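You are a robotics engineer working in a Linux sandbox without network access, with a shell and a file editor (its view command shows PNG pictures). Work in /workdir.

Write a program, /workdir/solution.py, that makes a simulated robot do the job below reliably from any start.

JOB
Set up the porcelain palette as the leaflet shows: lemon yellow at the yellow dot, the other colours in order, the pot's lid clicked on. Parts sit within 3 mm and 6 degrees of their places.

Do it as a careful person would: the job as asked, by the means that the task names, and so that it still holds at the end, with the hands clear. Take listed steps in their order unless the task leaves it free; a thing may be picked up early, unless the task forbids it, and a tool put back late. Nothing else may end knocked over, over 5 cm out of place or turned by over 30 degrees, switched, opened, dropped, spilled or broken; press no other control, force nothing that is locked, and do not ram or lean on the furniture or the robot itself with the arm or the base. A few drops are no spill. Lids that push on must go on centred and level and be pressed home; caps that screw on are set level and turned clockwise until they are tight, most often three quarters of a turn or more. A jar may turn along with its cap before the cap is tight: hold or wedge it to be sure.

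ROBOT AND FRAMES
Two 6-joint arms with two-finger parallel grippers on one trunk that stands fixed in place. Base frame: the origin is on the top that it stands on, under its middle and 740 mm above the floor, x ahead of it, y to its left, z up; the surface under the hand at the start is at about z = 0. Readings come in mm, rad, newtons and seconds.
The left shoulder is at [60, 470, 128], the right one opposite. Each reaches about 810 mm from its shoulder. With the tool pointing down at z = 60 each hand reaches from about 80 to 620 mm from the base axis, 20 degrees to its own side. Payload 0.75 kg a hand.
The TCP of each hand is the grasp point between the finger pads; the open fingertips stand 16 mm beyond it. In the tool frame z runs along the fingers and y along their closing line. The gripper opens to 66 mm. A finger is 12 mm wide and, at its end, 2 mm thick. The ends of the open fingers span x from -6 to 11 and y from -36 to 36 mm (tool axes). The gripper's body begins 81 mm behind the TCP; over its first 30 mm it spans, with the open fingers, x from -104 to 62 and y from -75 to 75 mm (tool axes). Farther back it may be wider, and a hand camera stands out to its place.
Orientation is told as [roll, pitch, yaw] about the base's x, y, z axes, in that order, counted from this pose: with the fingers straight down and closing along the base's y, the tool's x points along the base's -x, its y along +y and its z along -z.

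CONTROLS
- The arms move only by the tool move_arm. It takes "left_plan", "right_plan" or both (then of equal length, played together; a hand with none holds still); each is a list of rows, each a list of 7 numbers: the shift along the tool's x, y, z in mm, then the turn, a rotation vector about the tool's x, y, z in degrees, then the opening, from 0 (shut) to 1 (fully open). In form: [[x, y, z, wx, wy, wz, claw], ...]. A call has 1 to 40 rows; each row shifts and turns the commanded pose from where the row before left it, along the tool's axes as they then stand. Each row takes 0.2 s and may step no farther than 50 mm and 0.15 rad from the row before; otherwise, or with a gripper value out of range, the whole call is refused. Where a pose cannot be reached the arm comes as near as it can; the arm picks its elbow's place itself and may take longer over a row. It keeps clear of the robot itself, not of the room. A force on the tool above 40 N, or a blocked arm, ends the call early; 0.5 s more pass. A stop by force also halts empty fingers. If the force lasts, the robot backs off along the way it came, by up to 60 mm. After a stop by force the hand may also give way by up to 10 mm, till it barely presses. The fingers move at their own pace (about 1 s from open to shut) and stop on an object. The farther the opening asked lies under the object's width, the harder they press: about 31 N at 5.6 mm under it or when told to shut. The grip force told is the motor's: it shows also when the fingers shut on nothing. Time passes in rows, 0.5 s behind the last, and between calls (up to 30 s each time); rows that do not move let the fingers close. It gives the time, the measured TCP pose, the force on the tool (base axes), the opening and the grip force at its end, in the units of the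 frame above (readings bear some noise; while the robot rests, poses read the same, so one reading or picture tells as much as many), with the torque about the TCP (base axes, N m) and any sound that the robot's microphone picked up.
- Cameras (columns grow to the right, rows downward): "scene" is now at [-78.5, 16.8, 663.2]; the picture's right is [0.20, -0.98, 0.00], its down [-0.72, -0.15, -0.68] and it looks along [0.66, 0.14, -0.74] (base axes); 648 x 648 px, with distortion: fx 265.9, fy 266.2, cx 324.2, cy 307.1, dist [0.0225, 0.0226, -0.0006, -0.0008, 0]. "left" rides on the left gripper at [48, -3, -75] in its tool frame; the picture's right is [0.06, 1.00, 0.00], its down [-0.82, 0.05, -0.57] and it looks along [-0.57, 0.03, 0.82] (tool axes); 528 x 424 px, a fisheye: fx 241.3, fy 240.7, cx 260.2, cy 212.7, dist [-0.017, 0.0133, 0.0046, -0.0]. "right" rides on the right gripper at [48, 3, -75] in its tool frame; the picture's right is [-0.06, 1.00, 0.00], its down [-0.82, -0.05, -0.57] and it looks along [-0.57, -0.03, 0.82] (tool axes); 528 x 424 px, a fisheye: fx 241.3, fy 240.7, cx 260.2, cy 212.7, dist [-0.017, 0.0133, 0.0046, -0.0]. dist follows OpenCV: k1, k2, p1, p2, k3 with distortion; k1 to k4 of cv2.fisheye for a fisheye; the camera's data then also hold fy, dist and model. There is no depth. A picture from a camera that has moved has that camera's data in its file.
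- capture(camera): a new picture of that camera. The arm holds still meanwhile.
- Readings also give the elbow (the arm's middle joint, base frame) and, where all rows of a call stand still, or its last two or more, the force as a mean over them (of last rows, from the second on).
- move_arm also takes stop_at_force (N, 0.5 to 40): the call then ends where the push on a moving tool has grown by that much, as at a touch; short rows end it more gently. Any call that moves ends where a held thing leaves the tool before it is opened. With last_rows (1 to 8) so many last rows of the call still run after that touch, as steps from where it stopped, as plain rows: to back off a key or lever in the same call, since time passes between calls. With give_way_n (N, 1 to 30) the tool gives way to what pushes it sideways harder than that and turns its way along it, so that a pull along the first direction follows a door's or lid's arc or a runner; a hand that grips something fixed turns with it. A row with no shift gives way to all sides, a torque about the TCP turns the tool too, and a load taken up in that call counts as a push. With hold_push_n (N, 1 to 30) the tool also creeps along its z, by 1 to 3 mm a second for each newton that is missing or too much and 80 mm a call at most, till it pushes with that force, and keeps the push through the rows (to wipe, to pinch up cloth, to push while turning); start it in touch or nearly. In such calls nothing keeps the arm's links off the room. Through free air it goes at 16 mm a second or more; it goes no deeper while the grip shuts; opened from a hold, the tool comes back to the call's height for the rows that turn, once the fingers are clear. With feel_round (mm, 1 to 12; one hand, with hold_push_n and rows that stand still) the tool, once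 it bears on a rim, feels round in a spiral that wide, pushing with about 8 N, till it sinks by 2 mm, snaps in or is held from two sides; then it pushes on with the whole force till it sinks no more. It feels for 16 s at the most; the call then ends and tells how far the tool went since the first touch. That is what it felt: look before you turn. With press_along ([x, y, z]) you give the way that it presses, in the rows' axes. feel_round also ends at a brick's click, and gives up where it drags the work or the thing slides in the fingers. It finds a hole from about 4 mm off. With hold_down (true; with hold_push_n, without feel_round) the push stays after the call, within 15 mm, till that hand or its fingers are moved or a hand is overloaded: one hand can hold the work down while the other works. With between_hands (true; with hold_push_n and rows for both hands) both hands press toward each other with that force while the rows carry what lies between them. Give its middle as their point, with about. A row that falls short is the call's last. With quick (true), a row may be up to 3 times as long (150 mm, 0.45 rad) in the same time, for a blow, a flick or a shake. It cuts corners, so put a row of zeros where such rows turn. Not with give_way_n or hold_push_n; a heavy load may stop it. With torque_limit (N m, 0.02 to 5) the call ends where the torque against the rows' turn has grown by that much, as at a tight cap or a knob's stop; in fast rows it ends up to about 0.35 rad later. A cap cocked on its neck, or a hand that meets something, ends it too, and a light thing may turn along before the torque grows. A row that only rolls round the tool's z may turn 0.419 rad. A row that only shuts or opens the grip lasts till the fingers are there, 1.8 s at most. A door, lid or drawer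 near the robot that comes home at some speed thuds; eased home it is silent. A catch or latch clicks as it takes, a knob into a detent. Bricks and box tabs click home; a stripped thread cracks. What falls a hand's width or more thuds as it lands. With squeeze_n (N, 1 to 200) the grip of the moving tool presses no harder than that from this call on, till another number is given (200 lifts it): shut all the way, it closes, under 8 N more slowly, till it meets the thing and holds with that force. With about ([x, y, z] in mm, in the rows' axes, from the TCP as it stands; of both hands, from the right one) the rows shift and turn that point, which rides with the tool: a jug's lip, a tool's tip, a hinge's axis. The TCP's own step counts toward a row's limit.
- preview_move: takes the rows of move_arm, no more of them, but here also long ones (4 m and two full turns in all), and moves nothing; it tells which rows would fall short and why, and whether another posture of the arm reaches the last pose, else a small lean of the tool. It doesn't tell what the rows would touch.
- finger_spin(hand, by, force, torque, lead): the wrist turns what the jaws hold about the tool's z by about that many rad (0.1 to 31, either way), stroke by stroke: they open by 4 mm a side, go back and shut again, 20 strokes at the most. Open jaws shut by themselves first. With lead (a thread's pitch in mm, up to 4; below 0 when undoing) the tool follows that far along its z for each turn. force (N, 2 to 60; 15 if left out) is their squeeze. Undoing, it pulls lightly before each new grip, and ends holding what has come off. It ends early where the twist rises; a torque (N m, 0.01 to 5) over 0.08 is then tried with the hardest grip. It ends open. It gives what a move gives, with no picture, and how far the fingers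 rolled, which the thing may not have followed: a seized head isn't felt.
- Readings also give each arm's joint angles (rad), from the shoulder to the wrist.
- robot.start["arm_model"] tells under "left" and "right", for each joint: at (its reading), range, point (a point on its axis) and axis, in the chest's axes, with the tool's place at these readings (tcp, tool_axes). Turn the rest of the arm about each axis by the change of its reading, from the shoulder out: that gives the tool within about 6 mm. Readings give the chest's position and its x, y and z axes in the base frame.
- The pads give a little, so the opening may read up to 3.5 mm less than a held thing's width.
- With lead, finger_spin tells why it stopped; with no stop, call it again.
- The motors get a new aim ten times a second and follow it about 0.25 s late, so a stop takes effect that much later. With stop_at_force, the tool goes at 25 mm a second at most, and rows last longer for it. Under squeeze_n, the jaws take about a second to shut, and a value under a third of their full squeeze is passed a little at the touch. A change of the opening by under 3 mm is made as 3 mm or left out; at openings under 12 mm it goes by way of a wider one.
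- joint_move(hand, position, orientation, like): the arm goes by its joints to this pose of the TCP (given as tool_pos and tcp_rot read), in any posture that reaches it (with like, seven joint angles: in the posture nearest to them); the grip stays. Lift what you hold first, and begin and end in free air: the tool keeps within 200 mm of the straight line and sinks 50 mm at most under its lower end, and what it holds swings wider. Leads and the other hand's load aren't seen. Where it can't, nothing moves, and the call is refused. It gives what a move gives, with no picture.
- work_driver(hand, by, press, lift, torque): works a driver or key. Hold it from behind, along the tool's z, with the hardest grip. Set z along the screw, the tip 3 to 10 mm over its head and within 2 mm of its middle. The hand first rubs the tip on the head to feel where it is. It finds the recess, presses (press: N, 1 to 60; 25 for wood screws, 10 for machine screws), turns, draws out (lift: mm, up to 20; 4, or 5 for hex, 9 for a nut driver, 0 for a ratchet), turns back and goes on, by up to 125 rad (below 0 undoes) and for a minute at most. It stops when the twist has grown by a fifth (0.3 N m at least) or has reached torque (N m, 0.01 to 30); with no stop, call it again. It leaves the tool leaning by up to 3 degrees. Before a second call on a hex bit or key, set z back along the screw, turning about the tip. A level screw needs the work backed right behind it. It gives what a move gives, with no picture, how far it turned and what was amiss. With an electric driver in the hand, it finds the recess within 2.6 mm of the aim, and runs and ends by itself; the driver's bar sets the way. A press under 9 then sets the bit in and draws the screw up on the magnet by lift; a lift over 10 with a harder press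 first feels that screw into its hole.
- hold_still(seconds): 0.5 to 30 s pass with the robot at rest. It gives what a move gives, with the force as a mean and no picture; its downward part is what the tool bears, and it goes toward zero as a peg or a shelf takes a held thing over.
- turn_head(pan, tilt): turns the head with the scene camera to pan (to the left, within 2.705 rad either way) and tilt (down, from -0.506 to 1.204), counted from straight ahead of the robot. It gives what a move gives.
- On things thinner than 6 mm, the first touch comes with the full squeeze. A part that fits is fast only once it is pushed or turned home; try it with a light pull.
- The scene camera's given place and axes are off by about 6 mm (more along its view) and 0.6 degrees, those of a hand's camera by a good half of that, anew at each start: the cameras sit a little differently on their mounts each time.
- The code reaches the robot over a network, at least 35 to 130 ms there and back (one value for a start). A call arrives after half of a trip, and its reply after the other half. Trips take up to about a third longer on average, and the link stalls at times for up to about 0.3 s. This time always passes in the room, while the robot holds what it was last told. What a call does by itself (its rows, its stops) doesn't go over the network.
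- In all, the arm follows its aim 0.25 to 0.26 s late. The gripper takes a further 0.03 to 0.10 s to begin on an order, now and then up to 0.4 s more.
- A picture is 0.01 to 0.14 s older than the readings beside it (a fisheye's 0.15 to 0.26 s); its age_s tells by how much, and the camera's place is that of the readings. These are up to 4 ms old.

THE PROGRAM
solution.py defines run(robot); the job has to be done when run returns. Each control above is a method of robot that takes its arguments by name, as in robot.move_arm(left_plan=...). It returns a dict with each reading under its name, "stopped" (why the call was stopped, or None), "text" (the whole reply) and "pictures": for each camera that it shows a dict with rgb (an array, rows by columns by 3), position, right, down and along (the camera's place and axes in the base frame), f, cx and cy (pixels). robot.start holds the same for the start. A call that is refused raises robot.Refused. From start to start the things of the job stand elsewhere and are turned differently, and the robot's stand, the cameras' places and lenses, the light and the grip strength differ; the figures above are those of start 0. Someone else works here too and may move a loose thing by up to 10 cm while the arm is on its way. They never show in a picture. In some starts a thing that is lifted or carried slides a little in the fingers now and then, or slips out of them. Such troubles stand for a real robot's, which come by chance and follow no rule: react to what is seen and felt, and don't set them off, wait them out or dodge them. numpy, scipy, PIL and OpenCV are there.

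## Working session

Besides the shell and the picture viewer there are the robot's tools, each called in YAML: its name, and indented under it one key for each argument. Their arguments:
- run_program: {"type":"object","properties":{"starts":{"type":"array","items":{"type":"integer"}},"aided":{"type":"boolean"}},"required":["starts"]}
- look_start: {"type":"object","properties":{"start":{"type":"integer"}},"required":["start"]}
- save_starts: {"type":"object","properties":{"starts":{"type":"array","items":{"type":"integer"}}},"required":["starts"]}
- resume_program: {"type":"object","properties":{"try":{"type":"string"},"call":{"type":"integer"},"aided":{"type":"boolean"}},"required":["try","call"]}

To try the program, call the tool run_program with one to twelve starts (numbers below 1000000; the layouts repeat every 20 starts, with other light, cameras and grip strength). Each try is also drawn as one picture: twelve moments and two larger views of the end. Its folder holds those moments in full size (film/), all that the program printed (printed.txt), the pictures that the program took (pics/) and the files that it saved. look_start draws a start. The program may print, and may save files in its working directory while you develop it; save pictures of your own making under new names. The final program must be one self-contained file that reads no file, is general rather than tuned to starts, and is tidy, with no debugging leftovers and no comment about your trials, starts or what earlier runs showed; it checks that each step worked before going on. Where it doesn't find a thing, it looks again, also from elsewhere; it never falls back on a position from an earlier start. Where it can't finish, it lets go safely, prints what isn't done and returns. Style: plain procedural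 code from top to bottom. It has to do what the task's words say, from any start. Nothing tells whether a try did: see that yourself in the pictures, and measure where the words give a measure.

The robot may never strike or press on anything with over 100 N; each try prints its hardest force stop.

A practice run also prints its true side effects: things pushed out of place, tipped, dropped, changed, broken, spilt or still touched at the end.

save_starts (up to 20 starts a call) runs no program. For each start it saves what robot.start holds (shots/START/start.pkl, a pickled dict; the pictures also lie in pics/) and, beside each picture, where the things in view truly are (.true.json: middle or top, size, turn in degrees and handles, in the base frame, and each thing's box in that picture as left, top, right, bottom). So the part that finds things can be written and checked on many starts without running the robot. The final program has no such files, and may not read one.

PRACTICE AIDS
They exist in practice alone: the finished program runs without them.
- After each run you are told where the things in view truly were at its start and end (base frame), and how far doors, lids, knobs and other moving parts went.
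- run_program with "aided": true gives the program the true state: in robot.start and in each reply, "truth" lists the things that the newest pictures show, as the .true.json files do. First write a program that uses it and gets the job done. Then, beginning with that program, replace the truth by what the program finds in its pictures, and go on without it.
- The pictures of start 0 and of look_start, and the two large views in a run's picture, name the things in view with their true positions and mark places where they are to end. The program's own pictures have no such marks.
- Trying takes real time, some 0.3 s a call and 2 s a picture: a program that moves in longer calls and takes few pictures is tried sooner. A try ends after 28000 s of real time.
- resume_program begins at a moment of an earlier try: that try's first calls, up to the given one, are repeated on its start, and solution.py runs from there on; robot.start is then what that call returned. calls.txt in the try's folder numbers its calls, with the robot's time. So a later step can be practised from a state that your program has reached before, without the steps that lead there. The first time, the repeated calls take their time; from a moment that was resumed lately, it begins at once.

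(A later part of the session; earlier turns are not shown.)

run_program:
  starts: [2]
  aided: true

```text
start 2: the program ran to its end; ended at 35 s after 26 calls; force stops 0; side effects: none; picture: runs/003_start2/film.png
truly, at the start (base frame, mm): porcelain palette middle [351.0, -7.0, 7.0], turned -93.0 degrees; lemon yellow paint well middle [306.0, 315.0, 14.0], turned -105.0 degrees; ochre paint well middle [242.0, -407.0, 14.0], turned -90.0 degrees; orange paint well middle [233.0, 410.0, 14.0], turned -95.0 degrees; scarlet paint well middle [330.0, -407.0, 14.0], turned 85.0 degrees; rose paint well middle [205.0, 249.0, 14.0], turned -100.0 degrees; violet paint well middle [242.0, -243.0, 14.0], turned -85.0 degrees; ultramarine paint well middle [330.0, -243.0, 14.0], turned 85.0 degrees; turquoise paint well middle [291.0, 234.0, 14.0], turned 80.0 degrees; sap green paint well middle [219.0, 330.0, 14.0], turned 85.0 degrees; burnt sienna paint well middle [242.0, -325.0, 14.0], turned 85.0 degrees; slate grey paint well middle [320.0, 395.0, 14.0], turned 80.0 degrees; lamp black paint well middle [330.0, -325.0, 14.0], turned -85.0 degrees; small mixing cup middle [406.0, 380.0, 14.0], turned -100.0 degrees; small mixing cup middle [378.0, 219.0, 14.0], turned -100.0 degrees; small mixing cup middle [418.0, -243.0, 14.0], turned -90.0 degrees
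truly, at the end (base frame, mm): porcelain palette middle [351.0, -7.0, 7.0], turned -93.0 degrees; lemon yellow paint well middle [306.0, 315.0, 14.0], turned -105.0 degrees; ochre paint well middle [242.0, -407.0, 14.0], turned -90.0 degrees; orange paint well middle [233.0, 410.0, 14.0], turned -95.0 degrees; scarlet paint well middle [330.0, -407.0, 14.0], turned 85.0 degrees; rose paint well middle [205.0, 249.0, 14.0], turned -100.0 degrees; violet paint well middle [242.0, -243.0, 14.0], turned -85.0 degrees; ultramarine paint well middle [330.0, -243.0, 14.0], turned 85.0 degrees; turquoise paint well middle [291.0, 234.0, 14.0], turned 80.0 degrees; sap green paint well middle [219.0, 330.0, 14.0], turned 85.0 degrees; burnt sienna paint well middle [242.0, -325.0, 14.0], turned 85.0 degrees; slate grey paint well middle [320.0, 395.0, 14.0], turned 80.0 degrees; lamp black paint well middle [330.0, -325.0, 14.0], turned -85.0 degrees; small mixing cup middle [406.0, 380.0, 14.0], turned -100.0 degrees; small mixing cup middle [378.0, 219.0, 14.0], turned -100.0 degrees; small mixing cup middle [418.0, -243.0, 14.0], turned -90.0 degrees
.0, 50.0, 20.0], 'yaw': 80.0, 'tilt': 0, 'foot_top_z': [4.0, 24.0]}, {'name': 'sap green paint well', 'centre': [219.0, 330.0, 14.0], 'size': [49.0, 50.0, 20.0], 'yaw': 85.0, 'tilt': 0, 'foot_top_z': [4.0, 24.0]}, {'name': 'burnt sienna paint well', 'centre': [242.0, -325.0, 14.0], 'size': [49.0, 50.0, 20.0], 'yaw': 85.0, 'tilt': 0, 'foot_top_z': [4.0, 24.0]}, {'name': 'slate grey paint well', 'centre': [320.0, 395.0, 14.0], 'size': [49.0, 50.0, 20.0], 'yaw': 80.0, 'tilt': 0, 'foot_top_z': [4.0, 24.0]}, {'name': 'lamp black paint well', 'centre': [330.0, -325.0, 14.0], 'size': [49.0, 50.0, 20.0], 'yaw': -85.0, 'tilt': 0, 'foot_top_z':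 [4.0, 24.0]}, {'name': 'small mixing cup', 'centre': [406.0, 380.0, 14.0], 'size': [44.0, 44.0, 20.0], 'yaw': -100.0, 'tilt': 0, 'foot_top_z': [4.0, 24.0]}, {'name': 'small mixing cup', 'centre': [378.0, 219.0, 14.0], 'size': [44.0, 44.0, 20.0], 'yaw': -100.0, 'tilt': 0, 'foot_top_z': [4.0, 24.0]}, {'name': 'small mixing cup', 'centre': [418.0, -243.0, 14.0], 'size': [44.0, 44.0, 20.0], 'yaw': -90.0, 'tilt': 0, 'foot_top_z': [4.0, 24.0]}]
left cmd [350.   0. 150.] [0, 0, 0] -> [352.7, 0.2, 146.1] [ 0.9  0.  -0.2] [-13.4, 21.4, -6.8] None [] 7.8
left cmd [370.   0.  80.] [0, 0, 0] -> [372.7, 1.4, 81.1] [ 0.6 -0.1  0. ] [-1.6, 3.4, 3.6] None [] 9.5
left cmd [330.   0.  45.] [0, 0, 0] -> [338.7, 4.3, 33.6] [ 1.5 -0.1  0.7] [13.3, -20.2, 1.3] None [] 11.1
left cmd [330.   0. 100.] [0, 0, 0] -> [333.2, 6.7, 81.9] [2.5 0.5 0.4] [-0.4, 1.3, -6.5] None [] 12.6
left cmd [306. 315. 100.] [0, 0, 0] -> [307.1, 314.9, 96.8] [0.8 0.1 0.1] [10.3, -6.7, -0.1] None [] 15.6
left cmd [306. 315.  50.] [0, 0, -90] -> [308.5, 314.6, 54.6] [  0.7   0.3 -90. ] [1.7, -1.2, 6.0] None [] 19.4
left cmd [306. 315. 100.] [0, 0, -90] -> [304.4, 318.3, 93.6] [ -0.6   1.1 -90.1] [0.2, -0.9, -7.5] None [] 20.9
left cmd [392. 300.  90.] [0, 0, 0] -> [389.4, 300.2, 89.7] [ 0.5  0.  -0.4] [-9.4, 4.7, -1.9] None [] 24.5
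left cmd [378. 219.  50.] [0, 0, 0] -> [376.0, 223.3, 50.9] [ 0.9  0.1 -0.2] [-9.8, 7.0, 1.2] None [] 26.2
right cmd [ 418. -325.   60.] [0, 0, 0] -> [414.3, -329.2, 61.0] [-0.4  0.4 -0.2] [-8.6, -4.9, 1.1] None [] 28.8
right cmd [ 418. -325.  200.] [0, 0, 0] -> [419.2, -327.1, 189.8] [-0.8  1.3 -0.2] [2.2, -0.1, -6.4] None [] 30.7
left cmd [378. 219. 200.] [0, 0, 0] -> [379.1, 221.5, 188.5] [1.6 0.7 0.1] [0.6, -0.1, -5.9] None [] 32.8
left cmd [400.   0. 200.] [0, -30, 0] -> [399.5, 1.2, 195.0] [  1.1 -29.8  -0.7] [-9.7, 18.7, -5.9] None [] 35.2
```

```bash
cd /workdir; ls runs/003_start2 runs/003_start2/pics; cut -c1-400 runs/003_start2/printed.txt | head -70; cat runs/003_start2/calls.txt | cut -c1-200 | head
```

```text
runs/003_start2:
calls.txt
film
film.png
log.pkl
pics
printed.txt
solution.py

runs/003_start2/pics:
000_left.json
000_left.png
000_right.json
000_right.png
000_scene.json
000_scene.png
005_left.json
005_left.png
007_left.json
007_left.png
009_left.json
009_left.png
012_left.json
012_left.png
015_left.json
015_left.png
018_left.json
018_left.png
022_left.json
022_left.png
024_left.json
024_left.png
026_right.json
026_right.png
031_left.json
031_left.png
left cmd [300. 200. 200.] [0, 0, 0] -> [301.2, 202.2, 199.9] [ 0.8  0.3 -0.1] [-7.1, 7.6, -3.6] None [] 2.8
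time_s: 2.8
left_tool_pos: [301.2, 202.2, 199.9]
left_tcp_rot: [0.014, 0.005, -0.002]
left_wrist_force: [-7.1, 7.6, -3.6]
left_mean force: [-6.82, 7.43, -3.81]
left_ft_torque: [0.12, 0.27, 0.0]
left_grip_width: 65.9
left_grip_force: 0.1
left_joint angles: [0.841, 0.017, 0.0, 1.646, -0.005, 1.494, 0.838]
left_elbow: [103.1, 422.1, 427.1]
right_tool_pos: [332.2, -415.6, 240.7]
right_tcp_rot: [-0.005, 0.009, 0.002]
right_wrist_force: [1.8, -0.5, 1.2]
right_mean force: [2.06, 0.24, 1.79]
right_ft_torque: [0.03, 0.26, 0.0]
right_grip_width: 65.9
right_grip_force: 0.1
right_joint angles: [0.199, -0.262, 0.0, 1.81, -0.003, 1.606, 0.197]
right_elbow: [40.0, -474.0, 433.0]
left joints allow a turn about the tool's z of: [3.84, -2.094]
chest position: [-0.0, 0.1, 128.2]
chest axes: [[1.0, 0.0, 0.0], [0.0, 1.0, 0.0], [0.0, 0.0, 1.0]]
head pan, tilt: [0.005, 1.016]
dict_keys(['stopped', 'text', 'time_s', 'left_tool_pos', 'left_tcp_rot', 'left_wrist_force', 'left_mean force', 'left_ft_torque', 'left_grip_width', 'left_grip_force', 'left_joint angles', 'left_elbow', 'right_tool_pos', 'right_tcp_rot', 'right_wrist_force', 'right_mean force', 'right_ft_torque', 'right_grip_width', 'right_grip_force', 'right_joint angles', 'right_elbow', "left joints allow a turn
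left cmd [300. 200. 200.] [0, 0, 0] -> [301.4, 202.0, 200.1] [ 0.8  0.3 -0.1] [-6.1, 6.9, -3.3] None [] 4.0
left cmd [300. 200. 200.] [0, 0, 0] -> [301.5, 201.8, 200.2] [ 0.8  0.2 -0.1] [-5.1, 7.2, -3.4] None [] 5.2
taken
[{'name': 'porcelain palette', 'centre': [351.0, -7.0, 7.0], 'size': [258.0, 258.0, 14.0], 'yaw': -93.0, 'tilt': 0, 'foot_top_z': [0.0, 14.0]}, {'name': 'lemon yellow paint well', 'centre': [306.0, 315.0, 14.0], 'size': [49.0, 50.0, 20.0], 'yaw': -105.0, 'tilt': 0, 'foot_top_z': [4.0, 24.0]}, {'name': 'ochre paint well', 'centre': [242.0, -407.0, 14.0], 'size': [49.0, 50.0, 20.0], 'yaw': -90.0, 't
left cmd [350.   0. 150.] [0, 0, 0] -> [352.7, 0.2, 146.1] [ 0.9  0.  -0.2] [-13.4, 21.4, -6.8] None [] 7.8
left cmd [370.   0.  80.] [0, 0, 0] -> [372.7, 1.4, 81.1] [ 0.6 -0.1  0. ] [-1.6, 3.4, 3.6] None [] 9.5
left cmd [330.   0.  45.] [0, 0, 0] -> [338.7, 4.3, 33.6] [ 1.5 -0.1  0.7] [13.3, -20.2, 1.3] None [] 11.1
left cmd [330.   0. 100.] [0, 0, 0] -> [333.2, 6.7, 81.9] [2.5 0.5 0.4] [-0.4, 1.3, -6.5] None [] 12.6
left cmd [306. 315. 100.] [0, 0, 0] -> [307.1, 314.9, 96.8] [0.8 0.1 0.1] [10.3, -6.7, -0.1] None [] 15.6
left cmd [306. 315.  50.] [0, 0, -90] -> [308.5, 314.6, 54.6] [  0.7   0.3 -90. ] [1.7, -1.2, 6.0] None [] 19.4
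left cmd [306. 315. 100.] [0, 0, -90] -> [304.4, 318.3, 93.6] [ -0.6   1.1 -90.1] [0.2, -0.9, -7.5] None [] 20.9
left cmd [392. 300.  90.] [0, 0, 0] -> [389.4, 300.2, 89.7] [ 0.5  0.  -0.4] [-9.4, 4.7, -1.9] None [] 24.5
left cmd [378. 219.  50.] [0, 0, 0] -> [376.0, 223.3, 50.9] [ 0.9  0.1 -0.2] [-9.8, 7.0, 1.2] None [] 26.2
right cmd [ 418. -325.   60.] [0, 0, 0] -> [414.3, -329.2, 61.0] [-0.4  0.4 -0.2] [-8.6, -4.9, 1.1] None [] 28.8
right cmd [ 418. -325.  200.] [0, 0, 0] -> [419.2, -327.1, 189.8] [-0.8  1.3 -0.2] [2.2, -0.1, -6.4] None [] 30.7
left cmd [378. 219. 200.] [0, 0, 0] -> [379.1, 221.5, 188.5] [1.6 0.7 0.1] [0.6, -0.1, -5.9] None [] 32.8
left cmd [400.   0. 200.] [0, -30, 0] -> [399.5, 1.2, 195.0] [  1.1 -29.8  -0.7] [-9.7, 18.7, -5.9] None [] 35.2
1 2.8 s move_arm
2 4.0 s move_arm
3 5.2 s move_arm
4 5.3 s capture
5 7.8 s move_arm
6 7.9 s capture
7 9.5 s move_arm
8 9.6 s capture
9 11.1 s move_arm
10 11.2 s capture
```

```bash
cd /workdir; cat > mont.py <<'E'
import sys,cv2,numpy as np,os
def mont(files,out,cols=3,scale=1.0):
    ims=[]
    for f in files:
        im=cv2.imread(f) if isinstance(f,str) else f
        if scale!=1: im=cv2.resize(im,None,fx=scale,fy=scale,interpolation=cv2.INTER_CUBIC if scale>1 else cv2.INTER_AREA)
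        im=np.ascontiguousarray(im)
        if isinstance(f,str): cv2.putText(im,os.path.basename(f)[:-4],(5,20),0,0.6,(0,255,0),2)
        ims.append(im)
    H=max(i.shape[0] for i in ims);W=max(i.shape[1] for i in ims)
    ims=[cv2.copyMakeBorder(i,0,H-i.shape[0],0,W-i.shape[1],0) for i in ims]
    while len(ims)%cols: ims.append(ims[0]*0)
    cv2.imwrite(out,np.vstack([np.hstack(ims[i:i+cols]) for i in range(0,len(ims),cols)]))
if __name__=='__main__':
    mont(sys.argv[4:],sys.argv[1],int(sys.argv[2]),float(sys.argv[3]))
E
P=runs/003_start2/pics; python3 mont.py v/a.png 3 1 $P/007_left.png $P/009_left.png $P/012_left.png $P/015_left.png $P/018_left.png $P/022_left.png $P/024_left.png $P/026_right.png $P/031_left.png
```

```text
(no output)
```

View /workdir/v/a.png

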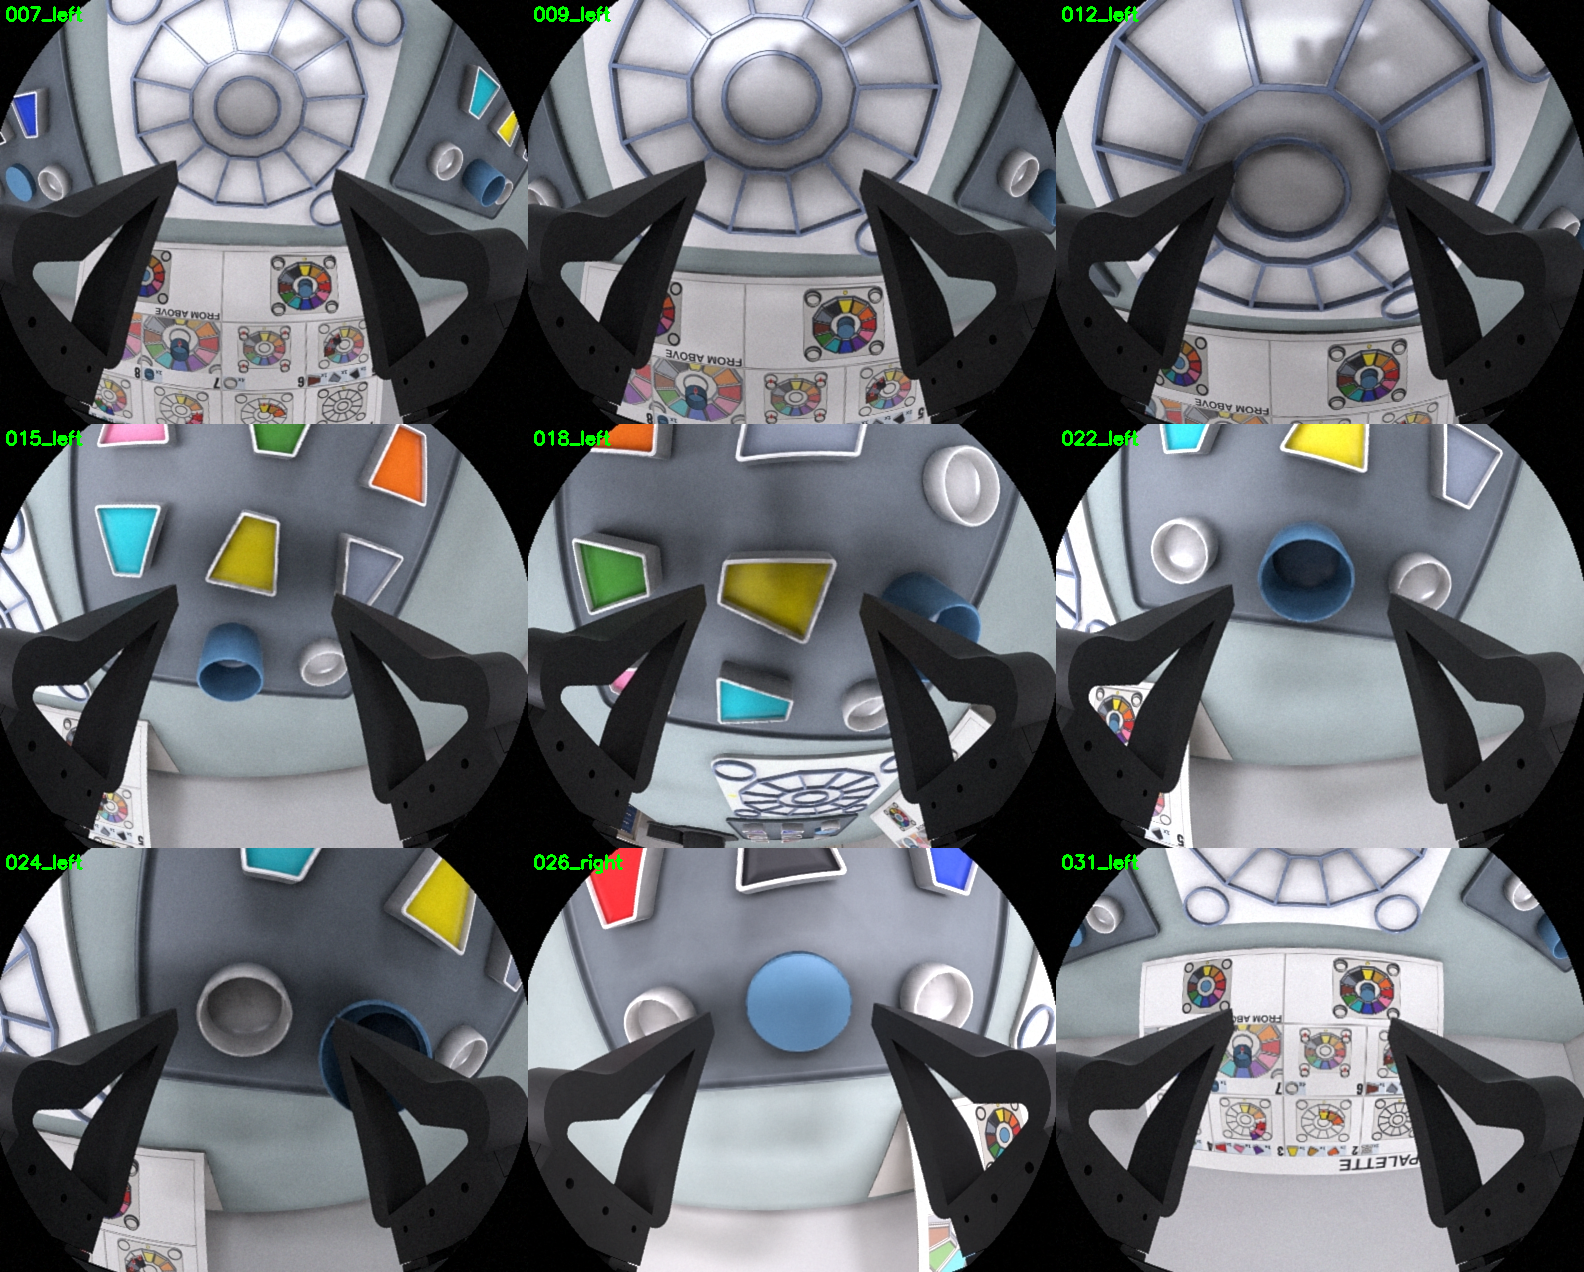

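```bash
cd /workdir; P=runs/003_start2/pics; python3 -c "
import cv2,numpy as np
P='$P/'
def c(f,x,y,w,h,s): return cv2.resize(cv2.imread(P+f+'.png')[y:y+h,x:x+w],None,fx=s,fy=s,interpolation=cv2.INTER_CUBIC)
a=c('012_left',10,0,500,330,3)
b=np.hstack([c('018_left',30,100,300,220,3),c('024_left',180,90,200,220,3)])
cv2.imwrite('v/a.png',np.vstack([a,b]))
"
```

```text
(no output)
```

View /workdir/v/a.png

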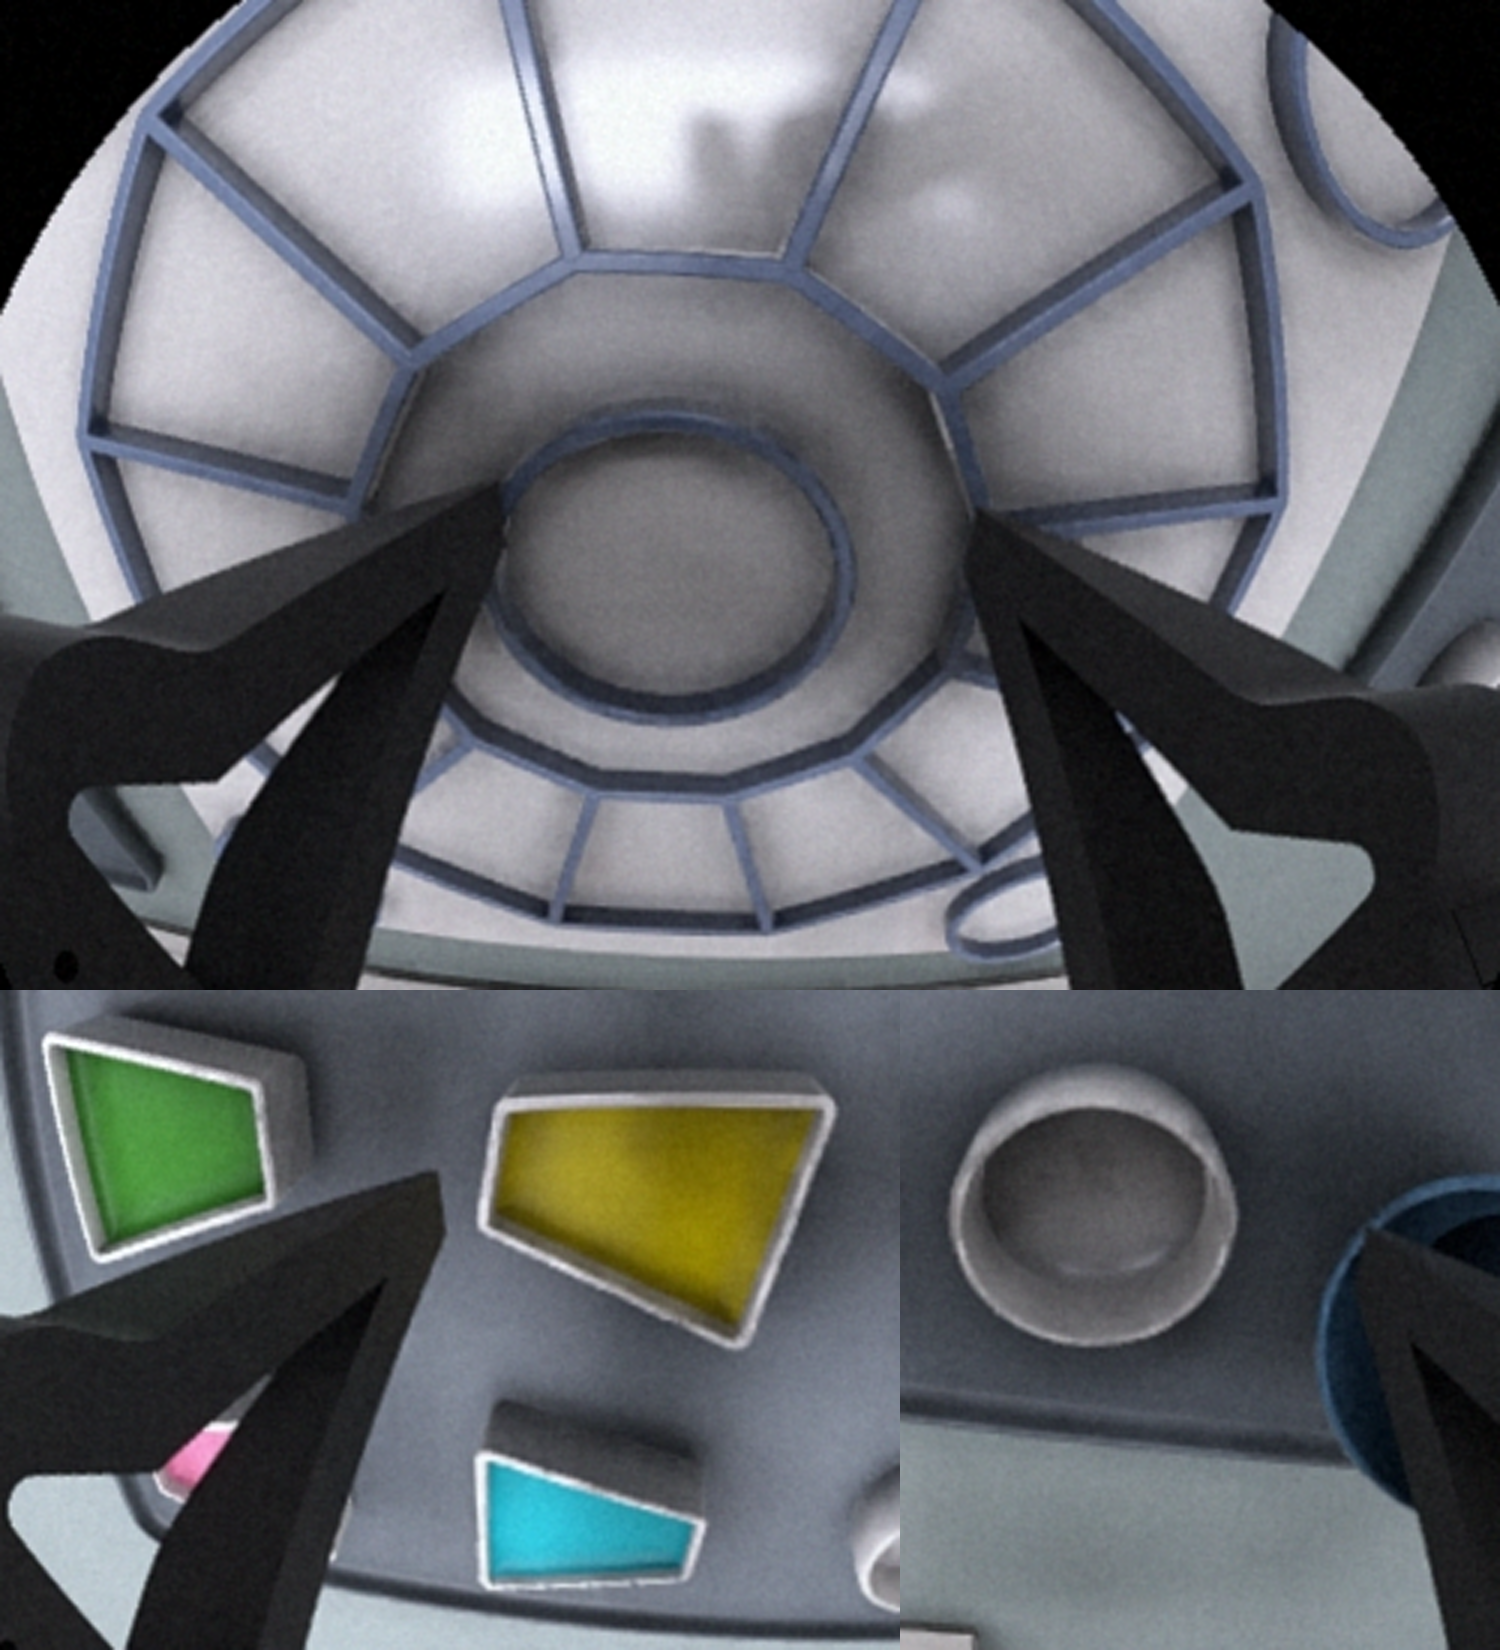

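```bash
cd /workdir; cat > cal.py <<'E'
import numpy as np, cv2, json, pickle
from scipy.spatial.transform import Rotation as Rot
from scipy.optimize import least_squares
from scipy.ndimage import map_coordinates
np.set_printoptions(precision=2,suppress=True,linewidth=160)
def load(path):
    c=json.load(open(path+'.json')); c['rgb']=cv2.imread(path+'.png')[:,:,::-1].copy(); return c
def pose(R=np.eye(3),p=(0,0,0)):
    T=np.eye(4);T[:3,:3]=R;T[:3,3]=p;return T
def campose(c):
    R=np.array([c['right'],c['down'],c['along']]).T
    return pose(Rot.from_matrix(R).as_matrix(),c['position'])
def flat(x,y,z,deg): return pose(Rot.from_euler('z',deg,degrees=True).as_matrix(),(x,y,z))
def tw(v): return pose(Rot.from_rotvec(np.radians(v[3:6])).as_matrix(),v[:3])
def ap(T,P): return P@T[:3,:3].T+T[:3,3]
inv=np.linalg.inv
def proj(c,P):
    r=np.hypot(P[...,0],P[...,1])+1e-9; t=np.arctan2(r,P[...,2]); k=c['dist']; t2=t*t
    d=t*(1+t2*(k[0]+t2*(k[1]+t2*(k[2]+t2*k[3]))))/r
    return np.stack([c['f']*d*P[...,0]+c['cx'],c['fy']*d*P[...,1]+c['cy']],-1)
def rect(c,Tcw,z,x0,x1,y0,y1,s):
    X,Y=np.meshgrid(np.arange(x0,x1,1/s),np.arange(y1,y0,-1/s))
    uv=proj(c,ap(Tcw,np.stack([X,Y,X*0+z],-1))).astype(np.float32)
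    return cv2.remap(c['rgb'],uv[...,0],uv[...,1],cv2.INTER_CUBIC)
E
cat > t1.py <<'E'
from cal import *
from mont import mont
ims=[]
for n in ['007','009','012']:
    c=load(f'runs/003_start2/pics/{n}_left')
    Tcp=inv(campose(c))@flat(351,-7,0,-93)
    im=rect(c,Tcp,14,-150,150,-150,150,1.7)[:,:,::-1].copy()
    for g in range(-150,151,50):
        k=int((g+150)*1.7); im[k,:]=(0,0,255); im[:,k]=(0,0,255)
    ims.append(im)
mont(ims,'v/a.png',3)
E
python3 t1.py
```

```text
Traceback (most recent call last):
  File "/workdir/t1.py", line 9, in <module>
    k=int((g+150)*1.7); im[k,:]=(0,0,255); im[:,k]=(0,0,255)
                        ~~^^^^^
IndexError: index 510 is out of bounds for axis 0 with size 510
```

View /workdir/v/a.png

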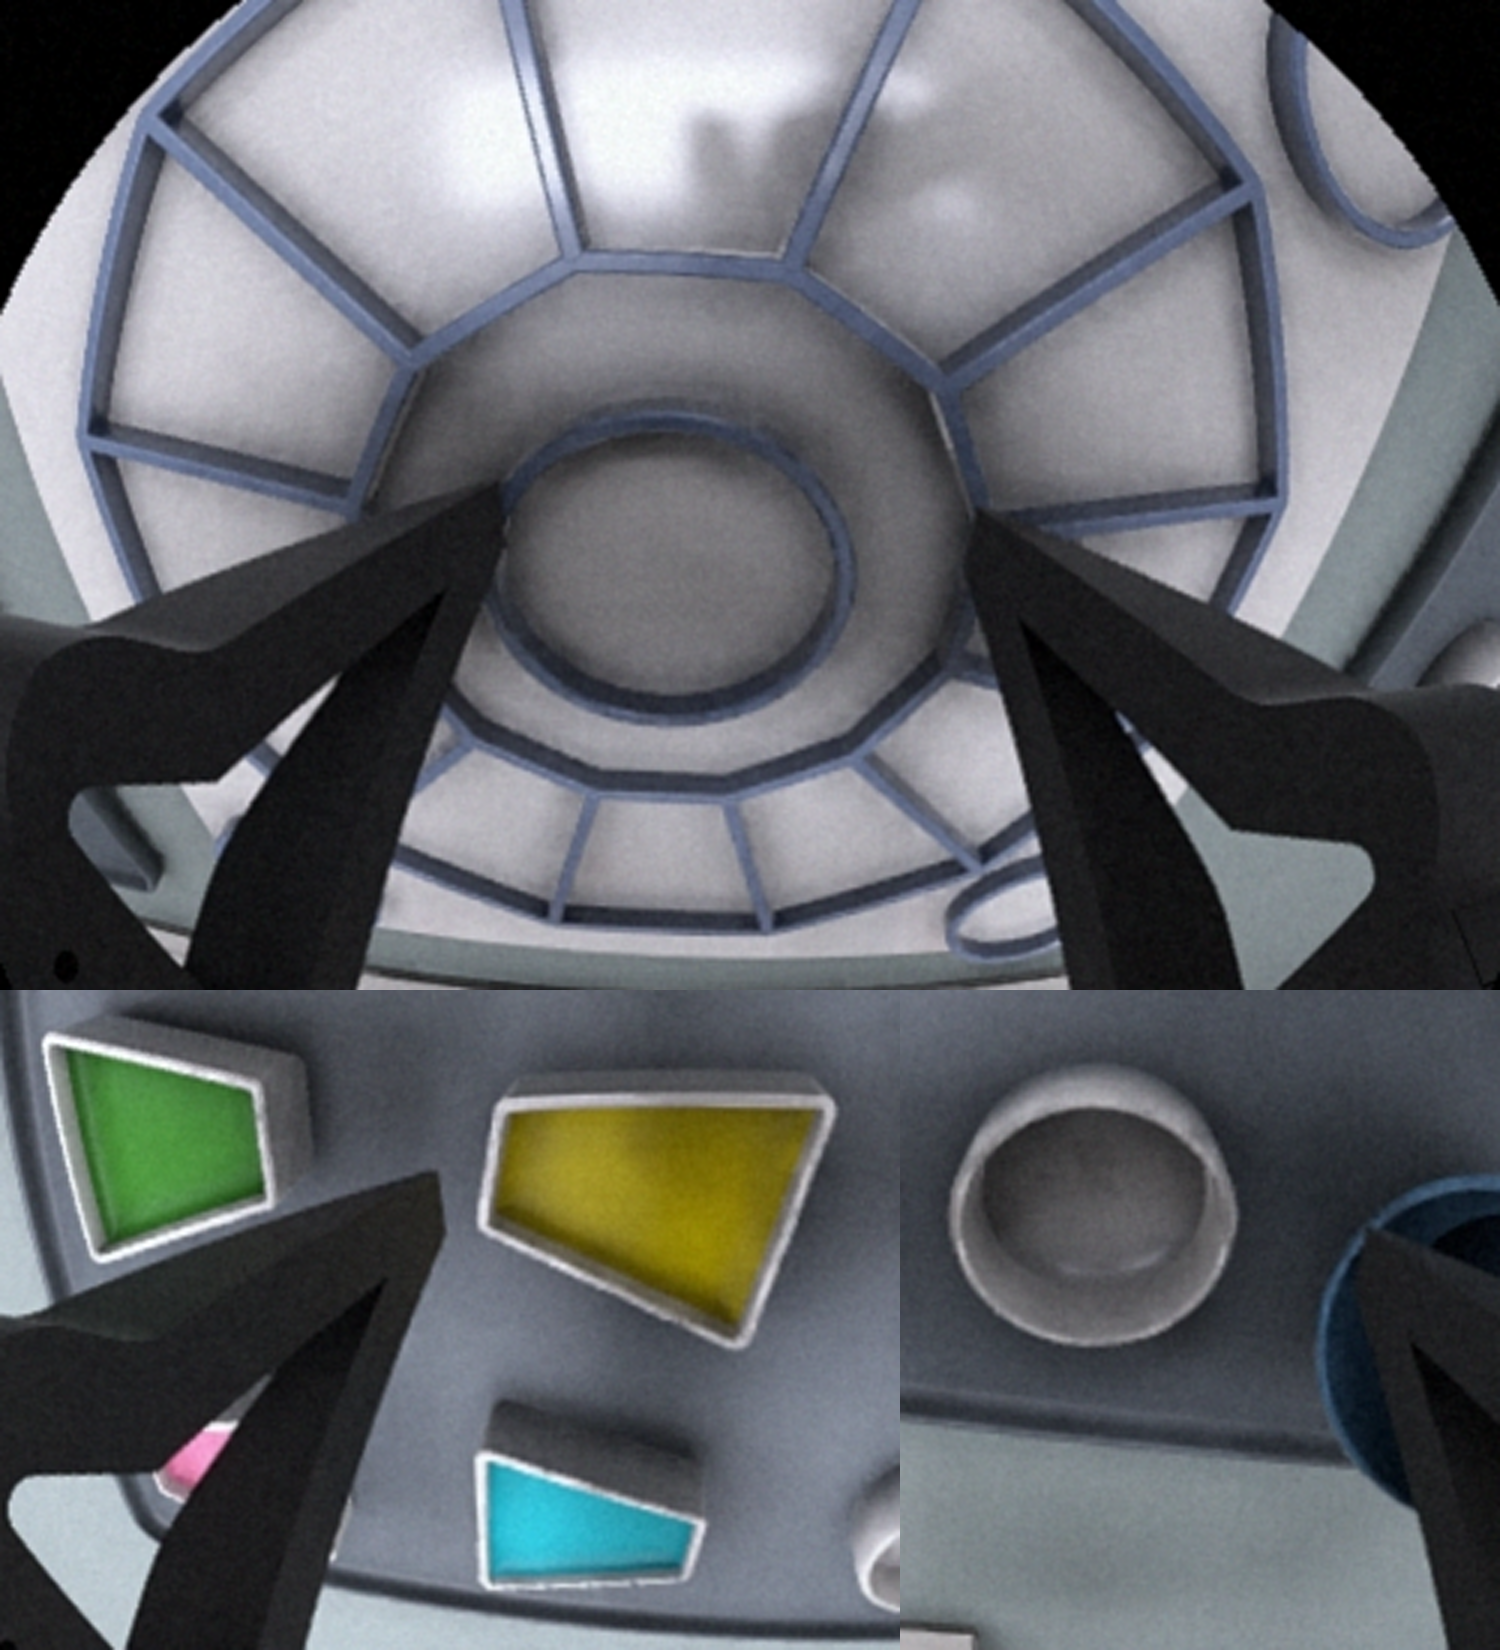

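```bash
cd /workdir; sed -i 's/range(-150,151,50)/range(-100,101,50)/' t1.py; python3 t1.py
```

```text
(no output)
```

View /workdir/v/a.png

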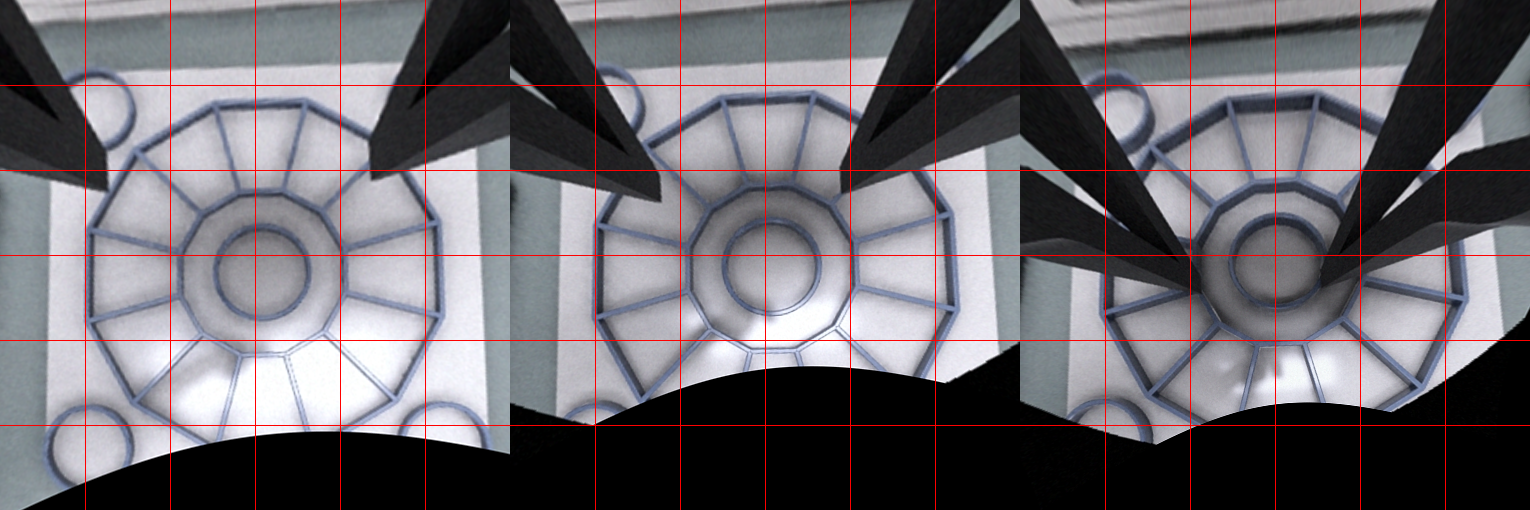

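```bash
cd /workdir; cat >> cal.py <<'E'
def seg(a,b,n,k,trim=0):
    a=np.array(a,float);b=np.array(b,float);L=np.linalg.norm(b-a);t=(b-a)/L
    s=np.linspace(trim,L-trim,k)[:,None]
    return np.hstack([a+s*t,np.tile(n,(k,1))])
def arc(cx,cy,r,sign,k):
    a=(np.arange(k)+.5)*2*np.pi/k;n=np.c_[np.cos(a),np.sin(a)]
    return np.hstack([n*r+(cx,cy),n*sign])
def u(d): return np.array([np.cos(np.radians(d)),np.sin(np.radians(d))])
def palette2d(g):
    E=[];kind=[]
    def add(e,k): E.append(e);kind.extend([k]*len(e))
    t15=np.tan(np.radians(15))
    for i in range(12):
        n=u(30*i);t=u(30*i+90)
        for j,(r,s,k) in enumerate([(g['a0'],-1,5),(g['a1'],1,4),(g['b0'],-1,9),(g['b1'],1,10)]):
            add(seg(n*r-t*r*t15,n*r+t*r*t15,n*s,k,5),j)
        n=u(30*i+15);t=u(30*i+105)
        for s in (-1,1): add(seg(n*56+t*s*g['w']/2,n*98+t*s*g['w']/2,t*s,9),4)
    add(arc(0,0,g['p0'],-1,32),5);add(arc(0,0,g['p1'],1,32),6)
    for i in range(4):
        cc=u(45+90*i)*g['cc']*2**.5
        add(arc(*cc,g['c0'],-1,28),7);add(arc(*cc,g['c1'],1,28),8)
        n=u(90*i);t=u(90*i+90)
        add(seg(n*129-t*100,n*129+t*100,-n,20),9)
    return np.vstack(E),np.array(kind)
def palette3d(g,eye):
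    E,kind=palette2d(g)
    facing=((eye[:2]-E[:,:2])*E[:,2:]).sum(1)>0
    z=np.where(facing,g['z0'],14.); z[kind==9]=g['z0']
    ok=(kind!=9)|facing
    return np.c_[E[:,:2],z],np.c_[E[:,2:],z*0],kind,ok
def normals(c,T,P,D):
    Tn=np.c_[-D[:,1],D[:,0],D[:,2]*0]
    uv=proj(c,ap(T,P)); t=proj(c,ap(T,P+.1*Tn))-uv; t/=np.linalg.norm(t,axis=1)[:,None]
    n=np.c_[t[:,1],-t[:,0]]; d=proj(c,ap(T,P+.1*D))-uv
    return uv,n*np.sign((n*d).sum(1))[:,None]
def valid(c):
    g=cv2.GaussianBlur(c['rgb'].astype(np.float32).max(2),(0,0),1.5)
    m=(g<48).astype(np.uint8); m=cv2.morphologyEx(m,cv2.MORPH_OPEN,np.ones((7,7)))
    return cv2.dilate(m,np.ones((11,11)))==0
def search(img,uv,n,L,thr):
    s=np.arange(-L-1,L+1.01,.5); t=np.c_[-n[:,1],n[:,0]]
    prof=0
    for o in (-1.5,0,1.5):
        Q=uv[:,None]+n[:,None]*s[None,:,None]+t[:,None]*o
        prof=prof+map_coordinates(img,[Q[...,1],Q[...,0]],order=1,mode='nearest')/3
    g=(prof[:,2:]-prof[:,:-2]); s=s[1:-1]
    k=g[:,1:-1].argmax(1)+1; i=np.arange(len(k)); a,b,cc=g[i,k-1],g[i,k],g[i,k+1]
    ok=(b>=a)&(b>=cc)&(b>thr)
    return s[k]+.5*.5*(a-cc)/np.minimum(a-2*b+cc,-1e-6),ok
def inside(c,uv):
    V=c.setdefault('valid',valid(c)); H,W=V.shape
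    ok=(uv[:,0]>4)&(uv[:,0]<W-5)&(uv[:,1]>4)&(uv[:,1]<H-5)
    return ok&V[np.clip(uv[:,1].astype(int),0,H-1),np.clip(uv[:,0].astype(int),0,W-1)]
def draw(c,uv,s=3,col=(0,0,255),im=None):
    if im is None: im=cv2.resize(c['rgb'][:,:,::-1],None,fx=s,fy=s,interpolation=cv2.INTER_CUBIC)
    for p in uv: cv2.circle(im,tuple(np.round(((p+.5)*s-.5)*4).astype(int)),5,col,-1,cv2.LINE_AA,2)
    return im
E
cat > t2.py <<'E'
from cal import *
from mont import mont
g=dict(a0=46.5,a1=49,b0=101,b1=103.5,w=2.4,p0=26,p1=28.5,cc=103,c0=23,c1=25.5,z0=8)
names=['007','009','012']
C=[load(f'runs/003_start2/pics/{n}_left') for n in names]
TW=flat(351,-7,0,-93)
T=[inv(campose(c))@TW@flat(*o) for c,o in zip(C,[(4,-9,0,2.5),(3.5,-6.5,0,2.5),(2,-4,0,2)])]
keys=list(g)
for it,L in enumerate([7,6,5,4,3,3,2,2,2,2]):
    M=[]
    for c,t in zip(C,T):
        eye=inv(t)[:3,3]
        P,D,kind,ok=palette3d(g,eye); uv,n=normals(c,t,P,D)
        img=cv2.GaussianBlur(c['rgb'][:,:,0].astype(np.float32),(0,0),.7)
        d,k=search(img,uv,n,L,3); ok&=k&inside(c,uv)
        M.append((eye,ok,(uv+n*d[:,None])[ok],n[ok],kind[ok]))
    free=keys if it>3 else []
    def res(x,split=False):
        gg={**g,**dict(zip(free,x[6*len(C):]))};r=[]
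        for i,(c,t,m) in enumerate(zip(C,T,M)):
            P=palette3d(gg,m[0])[0][m[1]]
            r.append(((proj(c,ap(t@tw(x[6*i:6*i+6]),P))-m[2])*m[3]).sum(1))
        return r if split else np.concatenate(r)
    s=least_squares(res,np.r_[np.zeros(6*len(C)),[g[k] for k in free]],loss='cauchy',f_scale=L/5)
    r=res(s.x,True)
    g.update(zip(free,s.x[6*len(C):])); T=[t@tw(s.x[6*i:6*i+6]) for i,t in enumerate(T)]
    print([(len(a),round(np.median(abs(a)),2)) for a in r])
print({k:round(float(v),2) for k,v in g.items()})
for c,t in zip(C,T):
    true=TW@inv(t); rd=campose(c)
    print(true[:3,3]-rd[:3,3],np.degrees(Rot.from_matrix(true[:3,:3]@rd[:3,:3].T).as_rotvec()))
c=C[1];P,D,kind,ok=palette3d(g,inv(T[1])[:3,3]);cv2.imwrite('v/a.png',draw(c,proj(c,ap(T[1],P[M[1][1]])))[:800])
E
python3 t2.py
```

```text
[(712, np.float64(0.46)), (525, np.float64(0.4)), (479, np.float64(0.55))]
[(701, np.float64(0.41)), (534, np.float64(0.36)), (495, np.float64(0.48))]
[(700, np.float64(0.4)), (534, np.float64(0.35)), (486, np.float64(0.44))]
[(700, np.float64(0.38)), (532, np.float64(0.35)), (484, np.float64(0.43))]
[(691, np.float64(0.17)), (521, np.float64(0.14)), (472, np.float64(0.19))]
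[(700, np.float64(0.16)), (527, np.float64(0.14)), (488, np.float64(0.19))]
[(683, np.float64(0.15)), (537, np.float64(0.13)), (482, np.float64(0.18))]
[(682, np.float64(0.15)), (537, np.float64(0.13)), (481, np.float64(0.18))]
[(683, np.float64(0.15)), (537, np.float64(0.13)), (481, np.float64(0.18))]
[(683, np.float64(0.15)), (537, np.float64(0.13)), (481, np.float64(0.18))]
{'a0': 46.77, 'a1': 50.08, 'b0': 101.53, 'b1': 104.73, 'w': 3.24, 'p0': 25.64, 'p1': 28.91, 'cc': 101.89, 'c0': 22.62, 'c1': 25.64, 'z0': 8.79}
[-1.31 -0.37 -3.94] [ 1.18 -3.18 -0.69]
[-0.72  0.46 -4.52] [ 1.28 -3.15 -1.25]
[-0.82  1.31 -5.04] [ 1.11 -3.07 -1.85]
```

```bash
cd /workdir; cat > t3.py <<'E'
from cal import *
from mont import mont
import sys
# well frame: +y toward the wide end, origin mid-length, z=0 at foot
def well2d(g,ins,sign):
    t15=np.tan(np.radians(15));c15=np.cos(np.radians(15));h=25-ins
    hw=lambda y:g['hw']+y*t15-ins/c15
    E=[seg((-hw(h),h),(hw(h),h),(0,sign),12,3),seg((-hw(-h),-h),(hw(-h),-h),(0,-sign),5,3)]
    for s in(-1,1): E.append(seg((s*hw(-h),-h),(s*hw(h),h),np.array([s*c15,-np.sin(np.radians(15))])*sign,12,3))
    return np.vstack(E)
def well3d(g,eye):
    A=well2d(g,g['o'],-1);B=well2d(g,g['t'],1)
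    facing=((eye[:2]-B[:,:2])*B[:,2:]).sum(1)<0
    z=np.r_[np.full(len(A),20.),np.where(facing,20-g['d'],20)]
    E=np.vstack([A,B]);kind=np.r_[np.zeros(len(A)),1+facing]
    return np.c_[E[:,:2],z],np.c_[E[:,2:],z*0],kind
if __name__=='__main__':
  g=dict(hw=17.9,o=0,t=2.,d=4.)
  W=dict(y=(306,315,-105),t=(291,234,80),g=(219,330,85),o=(233,410,-95),s=(320,395,80))
  ims=[]
  for n in ['015','018']:
    c=load(f'runs/003_start2/pics/{n}_left');im=None
    for k,w in W.items():
        t=inv(campose(c))@flat(w[0],w[1],4,w[2])
        P,D,kind=well3d(g,inv(t)[:3,3]); im=draw(c,proj(c,ap(t,P)),1.5,im=im)
    ims.append(im)
  mont(ims,'v/a.png',2)
E
python3 t3.py
cat > solution.py <<'E'
import numpy as np, pickle, time
from scipy.spatial.transform import Rotation as Rot
R0=np.diag([-1.,1,-1])
def rot(rpy): return Rot.from_euler('xyz',rpy).as_matrix()@R0
def run(robot):
    cmd={h:(np.array(robot.start[h+'_tool_pos'],float),rot(robot.start[h+'_tcp_rot'])) for h in ('left','right')}
    log=[]
    def go(h,p,rpy,claw=1,extra=0,**k):
        p0,Ra=cmd[h]; Rb=rot(np.radians(rpy)); p=np.array(p,float)
        rv=Rot.from_matrix(Ra.T@Rb).as_rotvec()
        n=max(1,int(np.ceil(max(np.linalg.norm(p-p0)/35,np.linalg.norm(rv)/0.13))))
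        rows=[];R=Ra
        for i in range(n):
            rows.append([*(R.T@(p-p0)/n),*np.degrees(rv/n),claw]); R=R@Rot.from_rotvec(rv/n).as_matrix()
        rows+=[[0]*6+[claw]]*extra
        r=robot.move_arm(**{h+'_plan':[[float(x) for x in q] for q in rows]},**k)
        cmd[h]=(p,Rb)
        print(h,'cmd',p,rpy,'->',np.round(r[h+'_tool_pos']-p,1),np.round(np.degrees(r[h+'_tcp_rot'])-rpy,1),r[h+'_wrist_force'],r['stopped'],r['time_s'])
        r['cmd']=dict(cmd); log.append(r); return r
    def cap(c):
        r=robot.capture(camera=c); log.append(r); return r
    h='left'
    base=np.array([300,60,70.])
    go(h,base+[0,0,60],[0,0,0]); go(h,base,[0,0,0]); cap(h)
    for i in range(3): go(h,base,[0,0,0])
    for ax in range(3):
        for s in [2,4,6,8,10,12,10,8,6,4,2,0,-2,-4,-6,-8,-10,-12,-8,-4,0]:
            go(h,base+np.eye(3)[ax]*s,[0,0,0])
            if s in(12,-12,0): cap(h)
    for ax in range(3):
        for s in [1,2,3,4,2,1,0,-1,-2,-3,-4,0]:
            go(h,base,np.eye(3)[ax]*s)
            if s in(4,-4): cap(h)
    r=robot.hold_still(seconds=10); print(r['left_tool_pos']-base)
    for claw in (0.85,0.75,0.5,0.25,0,1):
        go(h,base,[0,0,0],claw,6); r=cap(h); print(r['left_grip_width'])
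    pickle.dump((robot.start,log),open('log.pkl','wb'))
E
```

```text
(no output)
```

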